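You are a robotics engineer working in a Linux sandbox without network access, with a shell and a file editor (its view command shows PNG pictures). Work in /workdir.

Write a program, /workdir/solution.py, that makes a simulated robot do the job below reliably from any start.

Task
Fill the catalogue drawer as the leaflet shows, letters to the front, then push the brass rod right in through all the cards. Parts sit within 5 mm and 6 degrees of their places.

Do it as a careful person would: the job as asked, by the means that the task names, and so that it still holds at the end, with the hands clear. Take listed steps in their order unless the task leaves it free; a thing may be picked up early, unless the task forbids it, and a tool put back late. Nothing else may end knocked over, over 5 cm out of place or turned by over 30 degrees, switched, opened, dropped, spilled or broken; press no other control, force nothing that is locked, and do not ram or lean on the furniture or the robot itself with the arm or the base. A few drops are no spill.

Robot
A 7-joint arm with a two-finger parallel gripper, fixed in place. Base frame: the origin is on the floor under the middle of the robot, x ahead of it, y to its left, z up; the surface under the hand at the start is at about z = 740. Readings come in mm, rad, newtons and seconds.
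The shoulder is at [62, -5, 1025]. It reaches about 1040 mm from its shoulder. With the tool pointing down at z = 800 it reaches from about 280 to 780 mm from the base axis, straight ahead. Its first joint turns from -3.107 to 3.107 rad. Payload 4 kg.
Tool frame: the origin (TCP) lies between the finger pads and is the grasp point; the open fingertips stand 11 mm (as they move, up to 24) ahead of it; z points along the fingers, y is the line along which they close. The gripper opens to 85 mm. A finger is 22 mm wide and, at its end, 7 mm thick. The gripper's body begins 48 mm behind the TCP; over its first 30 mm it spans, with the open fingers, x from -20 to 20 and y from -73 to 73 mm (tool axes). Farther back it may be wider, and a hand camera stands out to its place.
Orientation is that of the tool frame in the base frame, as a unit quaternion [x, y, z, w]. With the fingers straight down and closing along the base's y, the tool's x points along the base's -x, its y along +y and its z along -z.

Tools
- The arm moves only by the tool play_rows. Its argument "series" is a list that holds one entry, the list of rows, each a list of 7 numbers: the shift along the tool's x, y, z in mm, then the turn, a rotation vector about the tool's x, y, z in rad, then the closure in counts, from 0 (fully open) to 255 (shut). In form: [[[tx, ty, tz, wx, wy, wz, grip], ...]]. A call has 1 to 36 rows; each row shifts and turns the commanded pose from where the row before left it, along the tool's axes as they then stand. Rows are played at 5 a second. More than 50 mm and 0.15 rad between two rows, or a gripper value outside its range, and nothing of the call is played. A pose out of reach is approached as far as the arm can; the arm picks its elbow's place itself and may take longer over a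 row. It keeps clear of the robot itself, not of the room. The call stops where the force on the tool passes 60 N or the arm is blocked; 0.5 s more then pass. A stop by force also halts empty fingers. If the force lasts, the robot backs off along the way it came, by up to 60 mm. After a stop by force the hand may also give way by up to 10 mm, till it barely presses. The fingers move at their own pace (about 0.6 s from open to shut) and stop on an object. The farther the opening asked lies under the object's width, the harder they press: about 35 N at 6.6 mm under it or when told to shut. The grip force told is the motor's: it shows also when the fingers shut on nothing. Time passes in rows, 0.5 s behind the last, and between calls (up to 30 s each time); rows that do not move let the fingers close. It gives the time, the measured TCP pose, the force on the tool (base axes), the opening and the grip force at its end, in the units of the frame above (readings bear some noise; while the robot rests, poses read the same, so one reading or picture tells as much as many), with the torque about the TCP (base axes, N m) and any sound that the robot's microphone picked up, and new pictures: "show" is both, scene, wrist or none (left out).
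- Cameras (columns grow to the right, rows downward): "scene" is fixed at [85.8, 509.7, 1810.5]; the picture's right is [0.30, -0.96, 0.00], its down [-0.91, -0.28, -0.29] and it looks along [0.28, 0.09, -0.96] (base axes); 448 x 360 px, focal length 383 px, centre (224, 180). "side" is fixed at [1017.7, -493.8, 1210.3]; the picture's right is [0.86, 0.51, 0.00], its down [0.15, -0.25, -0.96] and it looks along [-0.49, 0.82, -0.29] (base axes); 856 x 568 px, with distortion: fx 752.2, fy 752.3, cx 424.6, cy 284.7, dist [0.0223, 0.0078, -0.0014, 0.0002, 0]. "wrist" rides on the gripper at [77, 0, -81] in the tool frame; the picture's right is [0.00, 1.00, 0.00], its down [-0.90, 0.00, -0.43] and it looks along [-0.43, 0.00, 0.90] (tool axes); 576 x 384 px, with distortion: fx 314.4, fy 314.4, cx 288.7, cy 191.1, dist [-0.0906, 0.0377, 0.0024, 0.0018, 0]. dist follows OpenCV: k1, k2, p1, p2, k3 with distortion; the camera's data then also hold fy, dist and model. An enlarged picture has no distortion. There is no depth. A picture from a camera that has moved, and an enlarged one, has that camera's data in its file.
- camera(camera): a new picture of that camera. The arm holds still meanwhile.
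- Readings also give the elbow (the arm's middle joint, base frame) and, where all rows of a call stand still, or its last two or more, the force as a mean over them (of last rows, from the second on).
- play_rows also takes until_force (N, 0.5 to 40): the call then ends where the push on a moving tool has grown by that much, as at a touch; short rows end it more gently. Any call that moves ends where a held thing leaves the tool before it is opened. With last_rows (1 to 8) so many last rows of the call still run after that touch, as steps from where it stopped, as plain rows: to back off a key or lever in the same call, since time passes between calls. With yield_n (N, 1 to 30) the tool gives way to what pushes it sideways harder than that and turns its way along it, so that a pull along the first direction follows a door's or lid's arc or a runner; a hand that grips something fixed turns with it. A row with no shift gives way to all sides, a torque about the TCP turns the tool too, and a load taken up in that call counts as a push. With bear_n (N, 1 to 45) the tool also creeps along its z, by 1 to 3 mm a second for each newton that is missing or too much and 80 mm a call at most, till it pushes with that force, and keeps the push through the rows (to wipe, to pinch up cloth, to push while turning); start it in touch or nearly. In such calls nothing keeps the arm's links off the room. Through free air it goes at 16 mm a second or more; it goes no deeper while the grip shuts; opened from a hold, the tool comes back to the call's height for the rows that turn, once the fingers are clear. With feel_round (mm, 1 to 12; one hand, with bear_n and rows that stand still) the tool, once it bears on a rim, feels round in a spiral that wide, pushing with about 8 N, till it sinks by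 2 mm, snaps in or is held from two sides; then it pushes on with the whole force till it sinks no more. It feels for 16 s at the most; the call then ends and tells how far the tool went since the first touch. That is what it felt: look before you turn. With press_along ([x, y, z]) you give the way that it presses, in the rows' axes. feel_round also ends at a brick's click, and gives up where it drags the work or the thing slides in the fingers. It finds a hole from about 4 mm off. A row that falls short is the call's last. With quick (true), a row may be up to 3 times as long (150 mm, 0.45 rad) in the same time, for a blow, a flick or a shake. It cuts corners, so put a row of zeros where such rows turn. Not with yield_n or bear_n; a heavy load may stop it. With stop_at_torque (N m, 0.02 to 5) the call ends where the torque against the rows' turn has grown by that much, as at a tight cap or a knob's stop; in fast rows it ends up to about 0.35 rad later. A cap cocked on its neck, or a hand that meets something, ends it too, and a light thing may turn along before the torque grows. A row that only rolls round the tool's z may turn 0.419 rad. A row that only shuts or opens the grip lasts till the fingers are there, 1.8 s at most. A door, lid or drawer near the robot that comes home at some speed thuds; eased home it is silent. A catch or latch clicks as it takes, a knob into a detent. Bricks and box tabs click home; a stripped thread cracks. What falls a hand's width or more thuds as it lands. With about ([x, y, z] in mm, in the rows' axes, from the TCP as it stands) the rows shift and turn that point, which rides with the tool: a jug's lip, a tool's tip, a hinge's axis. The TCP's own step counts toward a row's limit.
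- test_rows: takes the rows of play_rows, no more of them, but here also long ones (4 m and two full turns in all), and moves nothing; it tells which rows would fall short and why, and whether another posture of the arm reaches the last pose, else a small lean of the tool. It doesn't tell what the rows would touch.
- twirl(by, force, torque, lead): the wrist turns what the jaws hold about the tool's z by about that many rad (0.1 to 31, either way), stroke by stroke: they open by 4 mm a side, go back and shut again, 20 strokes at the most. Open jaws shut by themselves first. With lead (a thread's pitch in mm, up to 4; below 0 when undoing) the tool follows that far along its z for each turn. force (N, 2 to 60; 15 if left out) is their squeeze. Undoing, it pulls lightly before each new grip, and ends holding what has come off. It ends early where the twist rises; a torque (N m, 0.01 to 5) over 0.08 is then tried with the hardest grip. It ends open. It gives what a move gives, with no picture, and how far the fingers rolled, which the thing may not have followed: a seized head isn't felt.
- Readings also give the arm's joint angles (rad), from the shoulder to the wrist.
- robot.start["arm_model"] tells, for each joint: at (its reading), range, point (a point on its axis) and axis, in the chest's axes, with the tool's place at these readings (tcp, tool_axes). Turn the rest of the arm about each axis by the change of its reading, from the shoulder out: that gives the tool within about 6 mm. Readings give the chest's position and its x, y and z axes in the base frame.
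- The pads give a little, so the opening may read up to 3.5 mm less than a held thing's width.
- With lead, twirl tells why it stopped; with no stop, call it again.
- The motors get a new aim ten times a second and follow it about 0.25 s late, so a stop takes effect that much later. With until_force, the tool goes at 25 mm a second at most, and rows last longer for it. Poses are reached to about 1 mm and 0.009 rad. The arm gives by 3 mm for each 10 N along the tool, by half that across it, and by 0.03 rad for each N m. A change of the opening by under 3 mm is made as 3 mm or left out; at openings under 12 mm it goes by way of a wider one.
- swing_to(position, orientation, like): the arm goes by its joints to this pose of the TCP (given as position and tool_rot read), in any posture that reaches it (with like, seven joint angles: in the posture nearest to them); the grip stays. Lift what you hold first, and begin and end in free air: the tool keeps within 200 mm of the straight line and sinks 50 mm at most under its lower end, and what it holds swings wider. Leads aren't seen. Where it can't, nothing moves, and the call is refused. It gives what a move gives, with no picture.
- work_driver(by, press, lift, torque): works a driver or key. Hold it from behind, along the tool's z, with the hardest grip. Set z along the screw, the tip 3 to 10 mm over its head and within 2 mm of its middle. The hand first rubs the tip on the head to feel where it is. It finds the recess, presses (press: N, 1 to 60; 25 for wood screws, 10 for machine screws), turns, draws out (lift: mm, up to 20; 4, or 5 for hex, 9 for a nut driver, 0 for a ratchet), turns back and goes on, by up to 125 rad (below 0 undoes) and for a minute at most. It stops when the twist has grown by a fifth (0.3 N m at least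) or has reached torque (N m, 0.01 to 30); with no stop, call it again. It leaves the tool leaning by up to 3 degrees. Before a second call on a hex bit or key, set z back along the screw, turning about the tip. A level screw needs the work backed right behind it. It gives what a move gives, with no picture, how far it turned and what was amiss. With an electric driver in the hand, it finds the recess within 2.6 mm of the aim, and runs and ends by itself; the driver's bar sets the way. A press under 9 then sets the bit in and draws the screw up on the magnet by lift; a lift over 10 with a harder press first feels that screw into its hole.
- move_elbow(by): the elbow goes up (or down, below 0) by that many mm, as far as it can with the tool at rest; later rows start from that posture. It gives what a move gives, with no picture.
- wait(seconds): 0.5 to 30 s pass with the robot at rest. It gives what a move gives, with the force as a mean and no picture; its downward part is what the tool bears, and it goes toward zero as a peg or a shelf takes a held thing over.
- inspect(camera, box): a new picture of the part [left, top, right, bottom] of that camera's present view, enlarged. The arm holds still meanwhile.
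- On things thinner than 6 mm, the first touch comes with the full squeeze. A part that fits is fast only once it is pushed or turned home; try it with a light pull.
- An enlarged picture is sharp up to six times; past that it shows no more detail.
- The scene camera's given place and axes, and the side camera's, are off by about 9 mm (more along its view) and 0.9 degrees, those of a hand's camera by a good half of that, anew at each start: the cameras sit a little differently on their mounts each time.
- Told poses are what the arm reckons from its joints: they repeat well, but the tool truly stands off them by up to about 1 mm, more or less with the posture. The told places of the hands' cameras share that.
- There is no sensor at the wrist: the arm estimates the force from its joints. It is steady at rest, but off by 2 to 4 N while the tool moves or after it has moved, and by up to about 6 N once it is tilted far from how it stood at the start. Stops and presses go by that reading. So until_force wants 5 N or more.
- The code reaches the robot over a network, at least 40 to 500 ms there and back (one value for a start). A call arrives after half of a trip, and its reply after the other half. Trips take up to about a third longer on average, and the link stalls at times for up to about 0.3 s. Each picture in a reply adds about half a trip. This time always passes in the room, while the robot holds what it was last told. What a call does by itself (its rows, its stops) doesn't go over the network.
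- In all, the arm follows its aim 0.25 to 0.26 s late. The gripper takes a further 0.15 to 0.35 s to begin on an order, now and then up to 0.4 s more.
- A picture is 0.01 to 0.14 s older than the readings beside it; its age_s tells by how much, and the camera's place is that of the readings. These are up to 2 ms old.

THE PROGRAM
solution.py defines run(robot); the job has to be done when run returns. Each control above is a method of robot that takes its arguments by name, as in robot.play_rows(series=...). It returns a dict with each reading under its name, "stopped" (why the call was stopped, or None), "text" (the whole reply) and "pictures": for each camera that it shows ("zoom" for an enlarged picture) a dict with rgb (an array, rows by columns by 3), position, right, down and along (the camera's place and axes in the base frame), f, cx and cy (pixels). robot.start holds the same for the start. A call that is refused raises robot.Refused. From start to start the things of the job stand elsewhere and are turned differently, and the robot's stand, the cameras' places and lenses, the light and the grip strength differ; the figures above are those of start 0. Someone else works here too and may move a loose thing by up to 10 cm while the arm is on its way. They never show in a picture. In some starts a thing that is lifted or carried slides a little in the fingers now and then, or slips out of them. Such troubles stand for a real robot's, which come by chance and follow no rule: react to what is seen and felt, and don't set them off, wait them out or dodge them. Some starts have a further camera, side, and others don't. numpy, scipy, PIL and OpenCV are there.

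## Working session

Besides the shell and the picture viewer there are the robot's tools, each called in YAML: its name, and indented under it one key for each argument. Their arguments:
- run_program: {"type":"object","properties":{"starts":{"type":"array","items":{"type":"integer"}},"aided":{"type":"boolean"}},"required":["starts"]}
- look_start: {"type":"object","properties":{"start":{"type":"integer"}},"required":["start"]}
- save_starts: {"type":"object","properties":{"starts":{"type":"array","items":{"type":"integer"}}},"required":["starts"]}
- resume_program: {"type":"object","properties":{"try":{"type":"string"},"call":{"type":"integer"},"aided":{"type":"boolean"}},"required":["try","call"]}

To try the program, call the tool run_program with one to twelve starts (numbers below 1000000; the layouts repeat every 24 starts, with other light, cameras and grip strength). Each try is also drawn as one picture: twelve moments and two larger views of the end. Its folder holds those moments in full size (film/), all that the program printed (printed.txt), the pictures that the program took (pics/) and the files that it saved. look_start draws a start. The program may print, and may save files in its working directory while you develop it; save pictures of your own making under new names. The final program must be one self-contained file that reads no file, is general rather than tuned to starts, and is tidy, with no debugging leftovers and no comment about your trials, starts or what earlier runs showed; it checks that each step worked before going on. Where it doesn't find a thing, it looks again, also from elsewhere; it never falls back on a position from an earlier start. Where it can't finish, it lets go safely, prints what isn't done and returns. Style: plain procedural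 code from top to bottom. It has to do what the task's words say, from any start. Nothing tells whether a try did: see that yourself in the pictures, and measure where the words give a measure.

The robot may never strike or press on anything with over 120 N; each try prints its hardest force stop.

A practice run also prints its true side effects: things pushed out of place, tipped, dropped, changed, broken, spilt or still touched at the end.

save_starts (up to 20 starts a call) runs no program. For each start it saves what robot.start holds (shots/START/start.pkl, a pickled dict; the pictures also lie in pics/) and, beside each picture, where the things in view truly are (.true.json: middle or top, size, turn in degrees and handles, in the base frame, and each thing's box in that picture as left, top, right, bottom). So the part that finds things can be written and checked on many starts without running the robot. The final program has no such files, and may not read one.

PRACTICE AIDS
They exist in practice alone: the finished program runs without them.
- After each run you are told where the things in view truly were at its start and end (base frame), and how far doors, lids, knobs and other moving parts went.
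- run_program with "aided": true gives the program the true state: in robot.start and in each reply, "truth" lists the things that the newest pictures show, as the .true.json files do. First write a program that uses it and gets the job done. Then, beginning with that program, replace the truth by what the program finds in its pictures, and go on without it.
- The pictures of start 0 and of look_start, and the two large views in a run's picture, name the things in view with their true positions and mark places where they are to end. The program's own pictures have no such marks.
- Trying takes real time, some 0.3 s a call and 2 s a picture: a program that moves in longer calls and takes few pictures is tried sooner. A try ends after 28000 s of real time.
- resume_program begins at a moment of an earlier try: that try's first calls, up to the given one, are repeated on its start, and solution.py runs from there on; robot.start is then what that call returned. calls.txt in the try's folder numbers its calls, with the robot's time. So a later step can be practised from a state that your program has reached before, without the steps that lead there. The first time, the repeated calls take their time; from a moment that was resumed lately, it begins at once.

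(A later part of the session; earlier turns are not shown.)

```bash
cd /workdir; ls; ls src dev; cat mk; cat src/10_head.py src/20_move.py
```

```text
__pycache__
cal.pkl
dev
goals.pkl
m6.pkl
maps.pkl
mk
pics
runs
shots
solution.py
src
start0
t0.py
t1.py
t1.txt
t10.py
t11.py
t12.py
t13.py
t2.py
t3.py
t4.py
t5.py
t6.py
t6a.txt
t6b.txt
t7.py
t8.py
t9.py
dev:
base.py
dbg.py
e1.py
e2.py
e3.py
e4.py
meas.py
mont.py
off.py

src:
10_head.py
20_move.py
25_shapes.py
30_fit.py
35_search.py
40_table.py
50_plan.py
60_look.py
#!/bin/bash
cd /workdir
if [ $# -eq 0 ]; then cat src/*.py | grep -v '#dbg$' > solution.py; else cat src/*.py "$@" > solution.py; fi
python -m py_compile solution.py
"""Fill the card catalogue drawer as its leaflet shows and push the brass rod home.

Lengths are in mm and angles in degrees. A pose is a pair (R, p) in the base frame.
A thing's own frame has its origin in the middle of its underside, x along its
width, y towards its back and z up.
"""
import cv2
import numpy as np
from scipy.optimize import linear_sum_assignment
from scipy.spatial.transform import Rotation

TABLE = 740.0
BOARD = TABLE + 12.0
CLEAR = TABLE + 140.0
SHOULDER = np.array([62.0, 0.0, 1025.0])
UPPER_ARM, FOREARM, WRIST_BACK = 420.8, 314.4, 309.5
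ACROSS, BACK, UP = np.eye(3)
FINGERS_DOWN = np.diag([-1.0, 1.0, -1.0])
CAMERA_AT = np.array([77.0, 0.0, -81.0])
CAMERA_ALONG = np.array([-0.4305, 0.0, 0.9025])
CAMERA_LEAN = 25.5
SHUT = -10.0
CELL = 2.5
SURVEYS = ((570, 180, -20), (600, 120, 8), (720, 180, -25))
CHART_CELL, CHART_HALF = 4.0, 280

# A tint is (log red over green, log brightness, log blue over green).
PAPER, WOOD, BRASS = (0.12, 0.0, -0.2), (0.34, 0.0, -0.52), (0.18, 0.0, -0.48)

# The packs in the leaflet's order, from front to back: the place of the tab across the pack, and the tint.
PACKS = {"red": (-42.5, (1.0, -1.06, -0.36)), "yellow": (0.0, (0.27, -0.1, -1.22)),
         "green": (42.5, (-0.32, -0.42, -0.62)), "blue": (-42.5, (-0.24, -0.64, 0.3)),
         "pink": (0.0, (0.45, -0.26, 0.03)), "grey": (42.5, (0.11, -0.47, -0.08))}
PACK_THICK, PACK_HIGH = 22.0, 75.0
FOLLOWER_THICK, FOLLOWER_HIGH = 30.0, 70.0
HALF_WIDE = 62.5

# The rod: half its length, and where along it the knob and the knob's neck end.
ROD_HALF, ROD_KNOB, ROD_NECK = 108.5, -86.5, -78.5

# The drawer: outer and inner faces along y, and the heights of floor, rim and front.
FRONT_OUT, FRONT_IN, BACK_IN, BACK_OUT = -94.5, -80.5, 84.5, 94.5
FLOOR, RIM, FRONT_HIGH, HOLE_HIGH = 8.0, 50.0, 98.0, 19.0

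arm = {}
things = {}
stowed = {}
table = {}
mount = np.zeros(6)


class Trouble(Exception):
    """A step did not work and cannot be made good."""


# ---------------------------------------------------------------- geometry

def turn(axis, degrees):
    axis = np.eye(3)["xyz".index(axis)] if isinstance(axis, str) else axis / np.linalg.norm(axis)
    return Rotation.from_rotvec(axis * np.radians(degrees)).as_matrix()


def chain(a, b):
    return a[0] @ b[0], a[0] @ b[1] + a[1]


def inverse(a):
    return a[0].T, -a[0].T @ a[1]


def at(pose, points):
    return np.asarray(points, float) @ pose[0].T + pose[1]


def local(pose, points):
    return (np.asarray(points, float) - pose[1]) @ pose[0]


def raised(pose, by):
    return pose[0], pose[1] + by * UP


def flat_pose(x, y, z, yaw):
    return turn("z", yaw), np.array([x, y, z], float)


def bearing(v):
    return np.degrees(np.arctan2(v[1], v[0]))


def azimuth(p):
    return bearing(p - SHOULDER)


def radius(p):
    return np.hypot(*(p[:2] - SHOULDER[:2]))


def nearest_angle(angle, to=0.0):
    return to + (angle - to + 180) % 360 - 180


def angle_between(Ra, Rb):
    return np.degrees(Rotation.from_matrix(Ra.T @ Rb).magnitude())


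def hand_axes(heading, pitch=0.0):
    """Fingers down and the camera looking along the heading; pitch tips the fingers that way."""
    return turn("z", heading) @ turn("y", -pitch) @ FINGERS_DOWN


def lean_and_heading(R):
    axis = np.cross(-UP, R[:, 2])
    size = np.linalg.norm(axis)
    lean = axis / max(size, 1e-9) * np.arctan2(size, -R[2, 2])
    return lean, bearing((Rotation.from_rotvec(-lean).as_matrix() @ R @ FINGERS_DOWN)[:, 0])


def stretch(pose):
    """The distance of the wrist from the shoulder."""
    return np.linalg.norm(at(pose, [0, 0, -WRIST_BACK]) - SHOULDER)


def tip_ahead(width):
    """How far the fingertips stand ahead of the TCP at this opening."""
    return np.interp(width, [0, 22, 45, 65, 85], [24.4, 24.2, 22, 18, 11])


# ---------------------------------------------------------------- moving

def note(reply):
    """Keep the readings, and follow the commanded pose, which the arm meets only to about 1 mm."""
    pose = Rotation.from_quat(reply["tool_rot"]).as_matrix(), np.array(reply["position"], float)
    aim = arm.get("aim", pose)
    lost = reply["stopped"] or np.linalg.norm(aim[1] - pose[1]) > 4 or angle_between(aim[0], pose[0]) > 1.5
    share = 1.0 if lost else 0.25
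    towards = Rotation.from_matrix(pose[0] @ aim[0].T).as_rotvec()
    arm["aim"] = Rotation.from_rotvec(share * towards).as_matrix() @ aim[0], aim[1] + share * (pose[1] - aim[1])
    arm.update(pose=pose, width=reply["width"], force=np.array(reply["wrist_force"]),
               roll=np.degrees(reply["joint angles"][6]), stopped=reply["stopped"])
    return reply


def path(poses, step, swing, about):
    """Close poses from the present aim through the given ones, never past the last joint's end.

    The point "about", in the tool's frame, goes in straight lines.
    """
    lean, heading = lean_and_heading(arm["aim"][0])
    p = at(arm["aim"], about)
    heading = nearest_angle(heading, azimuth(arm["aim"][1]) + arm["roll"] - 180)
    out = []
    for pose in poses:
        goal, (goal_lean, goal_heading) = at(pose, about), lean_and_heading(pose[0])
        goal_heading = nearest_angle(goal_heading, heading)
        if abs(goal_heading - azimuth(pose[1]) + 180) > 195:
            goal_heading = nearest_angle(goal_heading, azimuth(pose[1]) - 180)
        sweep = np.degrees(np.linalg.norm(goal_lean - lean)) + abs(goal_heading - heading)
        length = np.linalg.norm(goal - p) + np.radians(sweep) * np.linalg.norm(about)
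        count = int(max(1, np.ceil(length / step), np.ceil(sweep / swing)))
        for t in np.arange(1, count + 1) / count:
            R = Rotation.from_rotvec(lean + t * (goal_lean - lean)).as_matrix()
            R = R @ hand_axes(heading + t * (goal_heading - heading))
            out.append((R, p + t * (goal - p) - R @ about))
        lean, heading, p = goal_lean, goal_heading, goal
    return out


def move(robot, *poses, width=None, step=40.0, swing=8.0, touch=None, about=(0, 0, 0)):
    """Move through the poses, at most step mm and swing degrees a row. True if it got there."""
    if width is not None:
        arm["grip"] = float(np.clip(255 * (1 - width / 85.3), 0, 255))
    points = path(poses, step, swing, about)
    extra = {"until_force": touch} if touch else {}
    for first in range(0, len(points), 36):
        rows, last = [], arm["aim"]
        for point in points[first:first + 36]:
            R, shift = chain(inverse(last), point)
            rows.append([float(v) for v in (*shift, *Rotation.from_matrix(R).as_rotvec(), arm["grip"])])
            last = point
        reply = robot.play_rows(series=[rows], **extra)
        arm["aim"] = last
        note(reply)
        if arm["stopped"] or np.linalg.norm(arm["pose"][1] - last[1]) > 6:
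            log('   move short', arm['stopped'], rel(last, arm['pose']), r1(arm['force']), r1(reply['joint angles'], 2))  #dbg
            return False
    return True


def jaws(robot, width):
    """Set the opening with the arm at rest; returns the opening read."""
    arm["grip"] = float(np.clip(255 * (1 - width / 85.3), 0, 255))
    note(robot.play_rows(series=[[[0.0] * 6 + [arm["grip"]]] * 2]))
    return arm["width"]


def within_reach(pose):
    """The pose, drawn in towards the robot or pushed out as far as the arm's length asks."""
    R, p = pose
    outward = turn("z", azimuth(p))[:, 0]
    for _ in range(80):
        if stretch((R, p)) < 275:
            p = p + 3 * outward + 2 * UP
        elif spare_reach((R, p)) < 2:
            p = p - 4 * outward
    return R, p


def overhead(pose):
    """The pose, raised until the hand and what it holds are above everything on the table."""
    points = np.vstack([finger_points(22), body_points(22), arm["load"]])
    return within_reach(raised(pose, max(0.0, CLEAR - at(pose, points)[:, 2].min())))


def travel(robot, goal, width=None, about=(0, 0, 0)):
    """Go up, across and down to the goal. True if it got there."""
    for _ in range(2):
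        if move(robot, overhead(arm["aim"]), overhead(goal), goal, width=width, about=about):
            return True
        if len(arm["load"]) and arm["width"] < 2:
            break
    return False
```

```bash
cd /workdir; cat src/25_shapes.py src/30_fit.py src/35_search.py
```

```text
# ---------------------------------------------------------------- shapes
# A shape has boxes (its solid parts), edges, rounds (start, end and the radius at each)
# and patches (points on a face, the face's outward normal, its tint and how loosely that holds).

def lattice(xs, ys, zs):
    return np.array(np.meshgrid(xs, ys, zs), float).reshape(3, -1).T


def box_edges(box):
    low, high = np.array(box[0::2], float), np.array(box[1::2], float)
    edges = []
    for axis in range(3):
        for corner in np.ndindex(2, 2, 2):
            if corner[axis] == 0:
                start = np.where(corner, high, low)
                edges.append((start, np.where(np.arange(3) == axis, high, start)))
    return edges


def drawer_shape():
    front = (-75.5, 75.5, FRONT_OUT, FRONT_IN, 0, FRONT_HIGH)
    boxes = [front, (-71.5, -63.5, FRONT_IN, BACK_OUT, 0, RIM), (63.5, 71.5, FRONT_IN, BACK_OUT, 0, RIM),
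             (-71.5, 71.5, BACK_IN, BACK_OUT, 0, RIM), (-71.5, 71.5, FRONT_IN, BACK_OUT, 0, FLOOR)]
    edges = [edge for edge in box_edges(front) if edge[1][2] > 0]
    for x, y, z in ((71.5, BACK_OUT, RIM), (63.5, BACK_IN, RIM), (63.5, BACK_IN, FLOOR)):
        edges += [((-x, FRONT_IN, z), (-x, y, z)), ((x, FRONT_IN, z), (x, y, z)), ((-x, y, z), (x, y, z))]
    edges += [((x, BACK_OUT, 0), (x, BACK_OUT, RIM)) for x in (-71.5, 71.5)]
    edges.append(((-63.5, FRONT_IN, FLOOR), (63.5, FRONT_IN, FLOOR)))
    patches = [(lattice([x], [-50, 0, 50], [RIM]), UP, WOOD, 1) for x in (-67.5, 67.5)]
    patches.append((lattice([-50, 0, 50], [-87.5], [FRONT_HIGH]), UP, WOOD, 1))
    return {"boxes": boxes, "edges": edges, "rounds": [], "patches": patches}


def pack_shape(tab, tint):
    body = (-HALF_WIDE, HALF_WIDE, -11, 11, 0, PACK_HIGH)
    edges = box_edges(body)
    for start, end in edges:
        if start[1] == end[1] == -11 and start[2] == PACK_HIGH:
            start[1] = end[1] = -9.8
    for x in (-41, -27, 27, 41):
        edges += [((x, -9.8, PACK_HIGH), (x, 11, PACK_HIGH)), ((x, 11, 0), (x, 11, PACK_HIGH))]
    guide = np.add(tint, [0, -0.4, 0])
    patches = [(lattice([tab - 14, tab + 14], [y], [81, 86]), way * BACK, guide, 2) for y, way in ((-11, -1), (-9.8, 1))]
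    for x, colour in ((-52, PAPER), (-34, tint), (0, PAPER), (34, tint), (52, PAPER)):
        patches += [(lattice([x - 2, x + 2], [-2, 2, 6], [PACK_HIGH]), UP, colour, 1),
                    (lattice([x], [11], [40, 50, 60]), BACK, colour, 1),
                    (lattice([x], [-11], [40, 50, 60]), -BACK, guide, 1)]
    return {"boxes": [body, (tab - 20, tab + 20, -11, -9.8, PACK_HIGH - 1, 91)], "edges": edges, "rounds": [],
            "patches": patches}


def follower_shape():
    body = (-HALF_WIDE, HALF_WIDE, -15, 15, 0, FOLLOWER_HIGH)
    knob = [((0, 0, FOLLOWER_HIGH), (0, 0, 86), 7, 7), ((0, 0, 87), (0, 0, 99), 11, 11)]
    patches = [(lattice([x - 10, x + 10], [-6, 6], [FOLLOWER_HIGH]), UP, WOOD, 1) for x in (-40, 40)]
    for way in (-1, 1):
        patches += [(lattice([x - 10, x + 10], [15 * way], [25, 50]), way * BACK, WOOD, 1.2) for x in (-40, 40)]
        patches += [(lattice([-1, 1], [15 * way], [10, 12]), way * BACK, np.add(WOOD, [0.2, -1.1, -0.3]), 2.5),
                    (lattice([-2, 2], [11 * way], [91, 95]), way * BACK, WOOD, 1.2)]
    return {"boxes": [body, (-5, 5, -5, 5, FOLLOWER_HIGH, 86), (-7.5, 7.5, -7.5, 7.5, 86, 100)],
            "edges": box_edges(body), "rounds": knob, "patches": patches}


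def rod_shape():
    """The rod's origin is on its axis, half way along; its tip lies towards y."""
    parts = ((-ROD_HALF, ROD_KNOB, 8, 8), (ROD_KNOB, ROD_NECK, 6, 6), (ROD_NECK, ROD_HALF - 5, 2.5, 2.5),
             (ROD_HALF - 5, ROD_HALF, 2.5, 0.5))
    patches = [(lattice([-3, 0, 3], [y - 3, y + 3], [7]), UP, np.add(BRASS, [0, 0, -0.17]), 2) for y in (-102, -93)]
    patches += [(lattice([0], [y - 10, y, y + 10], [2.2]), UP, BRASS, 2) for y in (-40, 0, 85)]
    plain = [((x, -70, 0), (x, 100, 0), 12) for x in (-11, 11)] + [((0, 116, 0), (0, 146, 0), 4),
                                                                 ((0, -146, 0), (0, -116, 0), 4)]
    return {"boxes": [(-5.5, 5.5, -ROD_HALF, ROD_KNOB, -5.5, 5.5), (-1.7, 1.7, ROD_KNOB, ROD_HALF - 5, -1.7, 1.7)],
            "edges": [((-4, y, 7.3), (4, y, 7.3)) for y in (-ROD_HALF, ROD_KNOB)],
            "rounds": [((0, a, 0), (0, b, 0), first, last) for a, b, first, last in parts], "patches": patches,
            "plain": plain}


def hand_boxes(width):
    """Boxes in the tool's frame that enclose the fingers and their links."""
    inner, tip = width / 2, tip_ahead(width)
    boxes = []
    for low, high, half, z0, z1 in ((inner - 1, inner + 14, 12.5, tip - 38, tip + 1.5),
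                                    (min(inner, 8) - 2, inner + 31, 19, -60, tip - 36)):
        boxes += [(-half, half, low, high, z0, z1), (-half, half, -high, -low, z0, z1)]
    return boxes


SHAPES = {"drawer": drawer_shape(), "follower": follower_shape(), "rod": rod_shape()}
SHAPES.update({name: pack_shape(tab, tint) for name, (tab, tint) in PACKS.items()})


# ---------------------------------------------------------------- fitting shapes to pictures

def snap(robot, zoom=1.0, centre=None):
    """An undistorted picture from the hand camera, enlarged round a point if one is given."""
    wide, high = arm["frame"]
    half = np.array([wide, high]) / zoom / 2
    middle = np.array([wide, high]) / 2
    if centre is not None:
        x, y, z = local(arm["pose"], centre) - CAMERA_AT
        depth = np.array([x, y, z]) @ CAMERA_ALONG
        middle = middle + arm["focal"] / depth * np.array([y, CAMERA_ALONG[0] * z - CAMERA_ALONG[2] * x])
    middle = np.clip(middle, half, [wide, high] - half)
    reply = robot.inspect(camera="wrist", box=[float(v) for v in (*(middle - half), *(middle + half))])
    return prepare(reply["pictures"]["zoom"], arm["pose"], arm["width"])


def prepare(shot, tool, width):
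    u, _, v = np.linalg.svd(np.column_stack([shot["right"], shot["down"], shot["along"]]))
    return {"told": (u @ v, np.array(shot["position"], float)), "f": shot["f"], "tool": tool, "width": width,
            "centre": np.array([shot["cx"], shot["cy"]]) - 0.5,
            "image": cv2.GaussianBlur(shot["rgb"].astype(np.float32), (0, 0), 0.7)}


def eye(picture):
    """The camera's pose, corrected for the way it sits on its mount."""
    return chain(picture["told"], (Rotation.from_rotvec(mount[3:]).as_matrix(), mount[:3]))


def project(picture, points):
    seen = local(eye(picture), points)
    return picture["centre"] + picture["f"] * seen[..., :2] / np.maximum(seen[..., 2:], 1.0)


def behind(origin, points, pose, boxes):
    """Which points are hidden from the origin by the boxes."""
    origin, rays = local(pose, origin), (points - origin) @ pose[0]
    rays[np.abs(rays) < 1e-9] = 1e-9
    hidden = np.zeros(len(points), bool)
    for box in boxes:
        a, b = (np.array(box[0::2]) + 0.15 - origin) / rays, (np.array(box[1::2]) - 0.15 - origin) / rays
        enter, leave = np.minimum(a, b).max(1), np.maximum(a, b).min(1)
        hidden |= (enter < leave) & (enter < 1) & (leave > 0)
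    return hidden


def visible(picture, points, scene, margin=6):
    origin, pixels = eye(picture)[1], project(picture, points)
    shown = (pixels > margin).all(1) & (pixels < np.array(picture["image"].shape[1::-1]) - margin).all(1)
    shown &= ~behind(origin, points, picture["tool"], hand_boxes(picture["width"]))
    for name, pose in scene.items():
        shown &= ~behind(origin, points, pose, SHAPES[name]["boxes"])
    return shown


def outline(name, pose, origin, spacing=5.0):
    """Points along a thing's edges as seen from the origin, their directions and the numbers of their edges."""
    edges = list(SHAPES[name]["edges"])
    for start, end, first, last in SHAPES[name]["rounds"]:
        side = np.cross(np.subtract(end, start), local(pose, origin) - start + 1e-3)
        side /= np.linalg.norm(side)
        edges += [(start + sign * first * side, end + sign * last * side) for sign in (1, -1)]
    start, end = np.array(edges, float).transpose(1, 0, 2)
    lengths = np.linalg.norm(end - start, axis=1)
    counts = np.maximum(3, (lengths / spacing).astype(int))
    numbers = np.repeat(np.arange(len(edges)), counts)
    shares = np.concatenate([(np.arange(count) + 0.8) / (count + 0.6) for count in counts])
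    spans = (end - start)[numbers]
    return at(pose, start[numbers] + shares[:, None] * spans), spans / lengths[numbers, None] @ pose[0].T, numbers


def colours_at(picture, pixels):
    pixels = pixels.astype(np.float32)
    return cv2.remap(picture["image"], pixels[..., 0], pixels[..., 1], cv2.INTER_LINEAR,
                     borderMode=cv2.BORDER_REPLICATE)


def match_edges(picture, name, scene, reach):
    """For each visible edge point: how far across the picture's edge lies (pixels) and how clear it is."""
    origin = eye(picture)[1]
    points, ways, _ = outline(name, scene[name], origin)
    shown = visible(picture, points, scene)
    points, ways = points[shown], ways[shown]
    if len(points) < 4:
        return None
    pixels = project(picture, points)
    along = project(picture, points + ways) - pixels
    along /= np.linalg.norm(along, axis=1, keepdims=True) + 1e-9
    across = along[:, ::-1] * [-1, 1]
    scale = picture["f"] / np.linalg.norm(points - origin, axis=1)
    span = np.clip(reach * np.median(scale), 2.0, 40.0)
    steps = np.arange(-np.ceil(span) - 1.5, np.ceil(span) + 1.6, 0.5)
    line = pixels[:, None] + steps[None, :, None] * across[:, None]
    profile = np.mean([colours_at(picture, line + k * along[:, None]) for k in (-3, -1.5, 0, 1.5, 3)], axis=0)
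    slope = np.linalg.norm(profile[:, 2:] - profile[:, :-2], axis=2)
    clear = slope / (np.linalg.norm(profile[:, 1:-1], axis=2) + 45)
    steps = steps[1:-1]
    peak = (slope[:, 1:-1] >= slope[:, :-2]) & (slope[:, 1:-1] >= slope[:, 2:])
    merit = np.sqrt(clear[:, 1:-1]) * peak * np.exp(-0.5 * (steps[1:-1] / span) ** 2)
    rows, best = np.arange(len(points)), merit.argmax(1) + 1
    before, top, after = slope[rows, best - 1], slope[rows, best], slope[rows, best + 1]
    offset = steps[best] + 0.5 * np.clip(0.5 * (before - after) / np.minimum(before - 2 * top + after, -1e-6), -1, 1)
    weight = np.clip((clear[rows, best] - 0.012) / 0.05, 0, 1) * (merit.max(1) > 0)
    return {"points": points, "across": across, "offset": offset, "weight": weight, "scale": scale}


RESTING = np.array([20, 20, 1e-3, 1e-6, 1e-6, 0.2])
LEVEL = np.array([20, 20, 8, 1e-6, 1e-6, 0.2])
LOOSE = np.array([10, 10, 10, 0.15, 0.15, 0.15])
MOUNT_PLAY = np.array([5, 5, 9, 0.009, 0.009, 0.009])


def fit(pictures, scene, play, reaches=(4, 3, 2, 1.5, 1, 1), calibrate=False):
    """Move the things named in play, as far as their play allows, until their edges meet the pictures'.

    The poses in scene are updated. Returns for each thing the share of its visible
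    edges that is met, and the number of points that meet.
    """
    names = list(play)
    size = 6 * len(names) + 6
    spread = np.concatenate([play[name] for name in names] + [MOUNT_PLAY if calibrate else MOUNT_PLAY * 1e-6])
    moved = np.concatenate([np.zeros(size - 6), mount * calibrate])
    axes = {name: scene[name][0] if play[name][3:5].max() > 1e-5 and play[name][2] > 0.01 else np.eye(3) for name in names}
    met = {}
    for reach in reaches:
        blocks, met = [], {name: [0.0, 1e-9] for name in names}
        for picture in pictures:
            R, origin = eye(picture)
            for index, name in enumerate(names):
                found = match_edges(picture, name, scene, reach)
                if found is None:
                    continue
                seen, across = (found["points"] - origin) @ R, found["across"]
                pull = np.column_stack([across, -(across * seen[:, :2]).sum(1) / seen[:, 2]])
                pull *= picture["f"] / seen[:, 2:]
                outside = pull @ R.T
                slopes = np.zeros((len(seen), size))
                slopes[:, 6 * index:6 * index + 3] = outside @ axes[name]
                slopes[:, 6 * index + 3:6 * index + 6] = np.cross(found["points"] - scene[name][1], outside) @ axes[name]
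                slopes[:, -6:] = -np.column_stack([pull, np.cross(seen, pull)])
                blur = np.maximum(0.4, 0.3 * reach * found["scale"])
                blocks.append((slopes, found["offset"], found["weight"], blur))
                close = np.abs(found["offset"]) < np.maximum(1.0, 0.8 * found["scale"])
                met[name][0] += (found["weight"] * close).sum()
                met[name][1] += len(seen)
        if not blocks:
            break
        slopes, offset, weight, blur = (np.concatenate(part) for part in zip(*blocks))
        slopes, change = slopes * spread, np.zeros(size)
        for widen in (3, 2, 1, 1):
            trust = weight / (1 + ((offset - slopes @ change) / (widen * blur)) ** 2) / (3 * blur) ** 2
            change = np.linalg.solve(slopes.T @ (slopes * trust[:, None]) + np.eye(size),
                                     slopes.T @ (trust * offset) - moved / spread)
        change *= spread
        moved += change
        for index, name in enumerate(names):
            shift, twist = change[6 * index:6 * index + 6].reshape(2, 3) @ axes[name].T
            scene[name] = Rotation.from_rotvec(twist).as_matrix() @ scene[name][0], scene[name][1] + shift
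        if calibrate:
            mount[:] += change[-6:]
    return {name: (round(float(count / total), 2), int(count)) for name, (count, total) in met.items()}


def viewpoint(target, heading, slant, distance):
    """The hand's pose for a look at the target; slant is the view's angle from straight down, along the heading."""
    R = hand_axes(heading, slant - CAMERA_LEAN)
    return R, target - R @ (CAMERA_AT + distance * CAMERA_ALONG)


# ---------------------------------------------------------------- finding things

def edge_field(image, faint=0.04):
    """Each pixel's edge as a complex number: twice its direction as the angle, its clearness (0 to 1) as the size."""
    logs = np.log(image + 14)
    grey = logs.mean(2)
    tensor, power = 0, 0
    for layer in (0.55 * grey, logs[..., 0] - logs[..., 1], logs[..., 2] - logs[..., 1]):
        slope = cv2.Sobel(layer, cv2.CV_32F, 1, 0) / 8 + 1j * cv2.Sobel(layer, cv2.CV_32F, 0, 1) / 8
        tensor, power = tensor + slope ** 2, power + np.abs(slope) ** 2
    return (tensor / (power + faint ** 2)).astype(np.complex64)


def shift_search(pictures, name, scene, reach=21.0, swing=6.0):
    """Slide and turn a resting thing to where its edges meet the pictures' best."""
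    R, p = scene[name]
    shifts = np.arange(-reach, reach + 0.1, 1.5)
    shifts = np.stack(np.meshgrid(shifts, shifts, [0.0]), -1).reshape(-1, 3)
    angles = np.arange(-swing, swing + 0.1, 1.5)
    score = np.zeros((len(angles), len(shifts)))
    for picture in pictures:
        origin = eye(picture)[1]
        points, ways, _ = outline(name, (R, p), origin)
        shown = np.flatnonzero(visible(picture, points, scene))[::2]
        if len(shown) < 4:
            continue
        points, ways = points[shown], ways[shown]
        scale = picture["f"] / np.linalg.norm(p - origin)
        shrink = min(1.0, 1.1 / scale)
        field = edge_field(cv2.resize(picture["image"], None, fx=shrink, fy=shrink, interpolation=cv2.INTER_AREA))
        field = np.pad(field, 1)
        for index, angle in enumerate(angles):
            turned = at((turn("z", angle), p), points - p)
            along = project(picture, turned + ways @ turn("z", angle).T) - project(picture, turned)
            along = along[:, 0] + 1j * along[:, 1]
            pixels = ((project(picture, turned + shifts[:, None]) + 0.5) * shrink + 1).astype(int)
            found = field[np.clip(pixels[..., 1], 0, field.shape[0] - 1), np.clip(pixels[..., 0], 0, field.shape[1] - 1)]
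            score[index] -= (found * np.conj(along / np.abs(along)) ** 2).real.sum(1)
    index, best = np.unravel_index(score.argmax(), score.shape)
    if score.max() > 0:
        scene[name] = turn("z", angles[index]) @ R, p + shifts[best]



def tints(colours):
    logs = np.log(colours + 4.0)
    return logs - logs[..., 1:2] * [1, 0, 1]


def colour_error(pictures, name, scene):
    """How ill the thing's colours suit the pictures: about 1 where they do, and 12 at worst."""
    errors = []
    for picture in pictures:
        rows, slacks = [], []
        for points, normal, tint, slack in SHAPES[name]["patches"]:
            points, normal = at(scene[name], points), scene[name][0] @ normal
            sight = eye(picture)[1] - points[0]
            if sight @ normal < 0.17 * np.linalg.norm(sight):
                continue
            shown = visible(picture, points + 0.3 * normal, scene)
            if shown.mean() >= 0.5:
                seen = np.median(colours_at(picture, project(picture, points[shown])[None])[0], axis=0)
                shade = 1 - normal[2]
                rows.append(tints(seen) - tint - shade * np.array([0.08, -0.55, -0.08]))
                slacks.append(slack * (1 + 0.7 * shade))
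        if len(rows) > 1:
            rows, slacks = np.array(rows), np.array(slacks)
            rows[:, 1] -= np.median(rows[slacks < 1.5 * slacks.min(), 1])
            errors += list(np.minimum(((rows / np.outer(slacks, [0.1, 0.16, 0.11])) ** 2).sum(1), 12))
    return np.mean(errors) if errors else 12.0


def lies(name, fallen):
    """The ways in which a thing may rest: its axes, and its origin's height over the table or a board."""
    if name == "drawer":
        return [(np.eye(3), 0.0)]
    if name == "rod":
        return [(np.eye(3), 16.0)] + [(turn("x", -1.7), 5.2)] * fallen
    half = (FOLLOWER_THICK if name == "follower" else PACK_THICK) / 2
    ways = [(np.eye(3), 0.0), (turn("x", -90), half), (turn("x", 90), half),
            (turn("y", -90), HALF_WIDE), (turn("y", 90), HALF_WIDE)]
    return ways if fallen else ways[:2 if name == "follower" else 1]


def top_view(picture, corner, size, height, scene):
    """The picture laid flat on a level plane, CELL mm a pixel, and the part of it that the scene leaves open."""
    cells = np.stack([*np.meshgrid(*(corner[k] + CELL * np.arange(size) for k in (0, 1))),
                      np.full((size, size), height)], -1)
    scale = picture["f"] / (eye(picture)[1][2] - TABLE)
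    soft = {"image": cv2.GaussianBlur(picture["image"], (0, 0), 0.3 * CELL * scale)}
    sparse = cells[1::3, 1::3]
    shown = visible(picture, sparse.reshape(-1, 3), scene).reshape(sparse.shape[:2]).astype(np.uint8)
    shown = cv2.resize(cv2.erode(shown, None), (size, size), interpolation=cv2.INTER_NEAREST)
    return colours_at(soft, project(picture, cells)), shown > 0


def top_lines(name, pose):
    """A thing's level lines as seen from above: their points, 1 along x or -1 along y, and their worth."""
    points, ways, numbers = outline(name, pose, 5000 * UP, 12)
    upper = ~behind(5000 * UP, points, pose, SHAPES[name]["boxes"]) & (points[:, 2] > 0.28 * points[:, 2].max())
    lines = [(points[upper & (numbers == number)], 1.0) for number in set(numbers[upper])]
    lines = [line for line in lines if np.ptp(line[0][:, :2], axis=0).max() > 10]
    lines += [(at(pose, np.linspace(start, end, count)), -1.0) for start, end, count in SHAPES[name].get("plain", [])]
    return [(line, 1 if np.ptp(line[:, 0]) > np.ptp(line[:, 1]) else -1, worth) for line, worth in lines]


def proposals(picture, name, lie, scene, count=14):
    """Poses in which the thing's upper edges, seen from above, lie on edges of the picture."""
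    R, lift = lie
    lines = top_lines(name, (R, lift * UP))
    levels = [12 * round(line[0][:, 2].mean() / 12) for line in lines]
    view, camera = eye(picture)
    reach = min(560.0, 1.2 * (camera[2] - TABLE))
    corner, size, pad = (camera + view[:, 2] * (camera[2] - TABLE))[:2] - reach, int(2 * reach / CELL), int(160 / CELL)
    fields = {}
    for level in set(levels):
        image, shown = top_view(picture, corner, size, TABLE + 6 + level, scene)
        field = (edge_field(image, 0.025) * shown).view(np.float32).reshape(size, size, 2)
        fields[level] = np.pad(cv2.GaussianBlur(field, (0, 0), 0.7), ((pad, pad), (pad, pad), (0, 0)))
    best, best_yaw = np.zeros((size, size), np.float32), np.zeros((size, size))
    for yaw in range(0, 360 if name in ("drawer", "rod") else 180, 2 if name == "rod" else 3):
        double = np.radians(2 * yaw)
        along = {level: field @ np.float32([-np.cos(double), -np.sin(double)]) for level, field in fields.items()}
        score = np.zeros((size, size), np.float32)
        for (points, way, worth), level in zip(lines, levels):
            offsets = np.round(points @ turn("z", yaw).T / CELL).astype(int) + pad
            total = sum(along[level][y:y + size, x:x + size] for x, y, _ in offsets)
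            score += worth * np.sqrt(np.maximum(way * total, 0))
        best_yaw[score > best] = yaw
        best = np.maximum(best, score)
    middle = R @ np.mean(np.reshape(SHAPES[name]["boxes"][0], (3, 2)), axis=1) * [1, 1, 0]
    found = []
    for _ in range(count):
        row, column = np.unravel_index(best.argmax(), best.shape)
        about = turn("z", best_yaw[row, column])
        place = np.r_[corner + CELL * np.array([column, row]), TABLE + 6 + lift]
        found.append((about @ R, place))
        if name not in ("drawer", "rod"):
            found.append((turn("z", 180) @ about @ R, place + 2 * about @ middle))
        cv2.circle(best, (int(column), int(row)), int(18 / CELL), 0, -1)
    return found


def merit(pictures, name, scene, play, reaches):
    """Fit the thing to the pictures and rate the result: over 0.4 for the real thing."""
    share, count = fit(pictures, scene, {name: play}, reaches)[name]
    return share * count / (count + 12) - 0.07 * colour_error(pictures, name, scene)


def same_place(a, b):
    return np.linalg.norm(a[1] - b[1]) < 15 and angle_between(a[0], b[0]) < 10


def glimpses(pictures, name, scene, fallen=False):
    """Poses that single pictures suggest, as (merit, pose, lift, picture), the likeliest first."""
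    found = []
    for picture in pictures:
        for index, lie in enumerate(lies(name, fallen)):
            kind = ("red" if name in PACKS else name), index
            if kind not in picture:
                picture[kind] = proposals(picture, kind[0], lie, scene)
            for pose in picture[kind]:
                trial = {**scene, name: pose}
                if colour_error([picture], name, trial) < 7:
                    worth = merit([picture], name, trial, LEVEL, (4, 3, 2, 1.5, 1))
                    found.append((worth, trial[name], lie[1], picture))
    return sorted(found, key=lambda item: -item[0])


def along_sight(picture, pose, height):
    """The pose, moved along the camera's line of sight to this height."""
    sight = pose[1] - eye(picture)[1]
    return pose[0], pose[1] + sight * (height - pose[1][2]) / sight[2]


def candidates(pictures, name, scene, fallen=False):
    """Poses that all the pictures bear out, as (merit, pose), the likeliest first."""
    found, seen = [], []
    for _, pose, lift, picture in glimpses(pictures, name, scene, fallen):
        if len(seen) == 8 or any(same_place(pose, other) for other in seen):
            continue
        seen.append(pose)
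        results = []
        for support in (TABLE,) if name == "drawer" else (TABLE, BOARD):
            trial = {**scene, name: along_sight(picture, pose, support + lift)}
            results.append((merit(pictures, name, trial, RESTING, (4, 3, 2, 1.5, 1)), trial[name]))
        found.append(max(results, key=lambda item: item[0]))
    return sorted(found, key=lambda item: -item[0])
```

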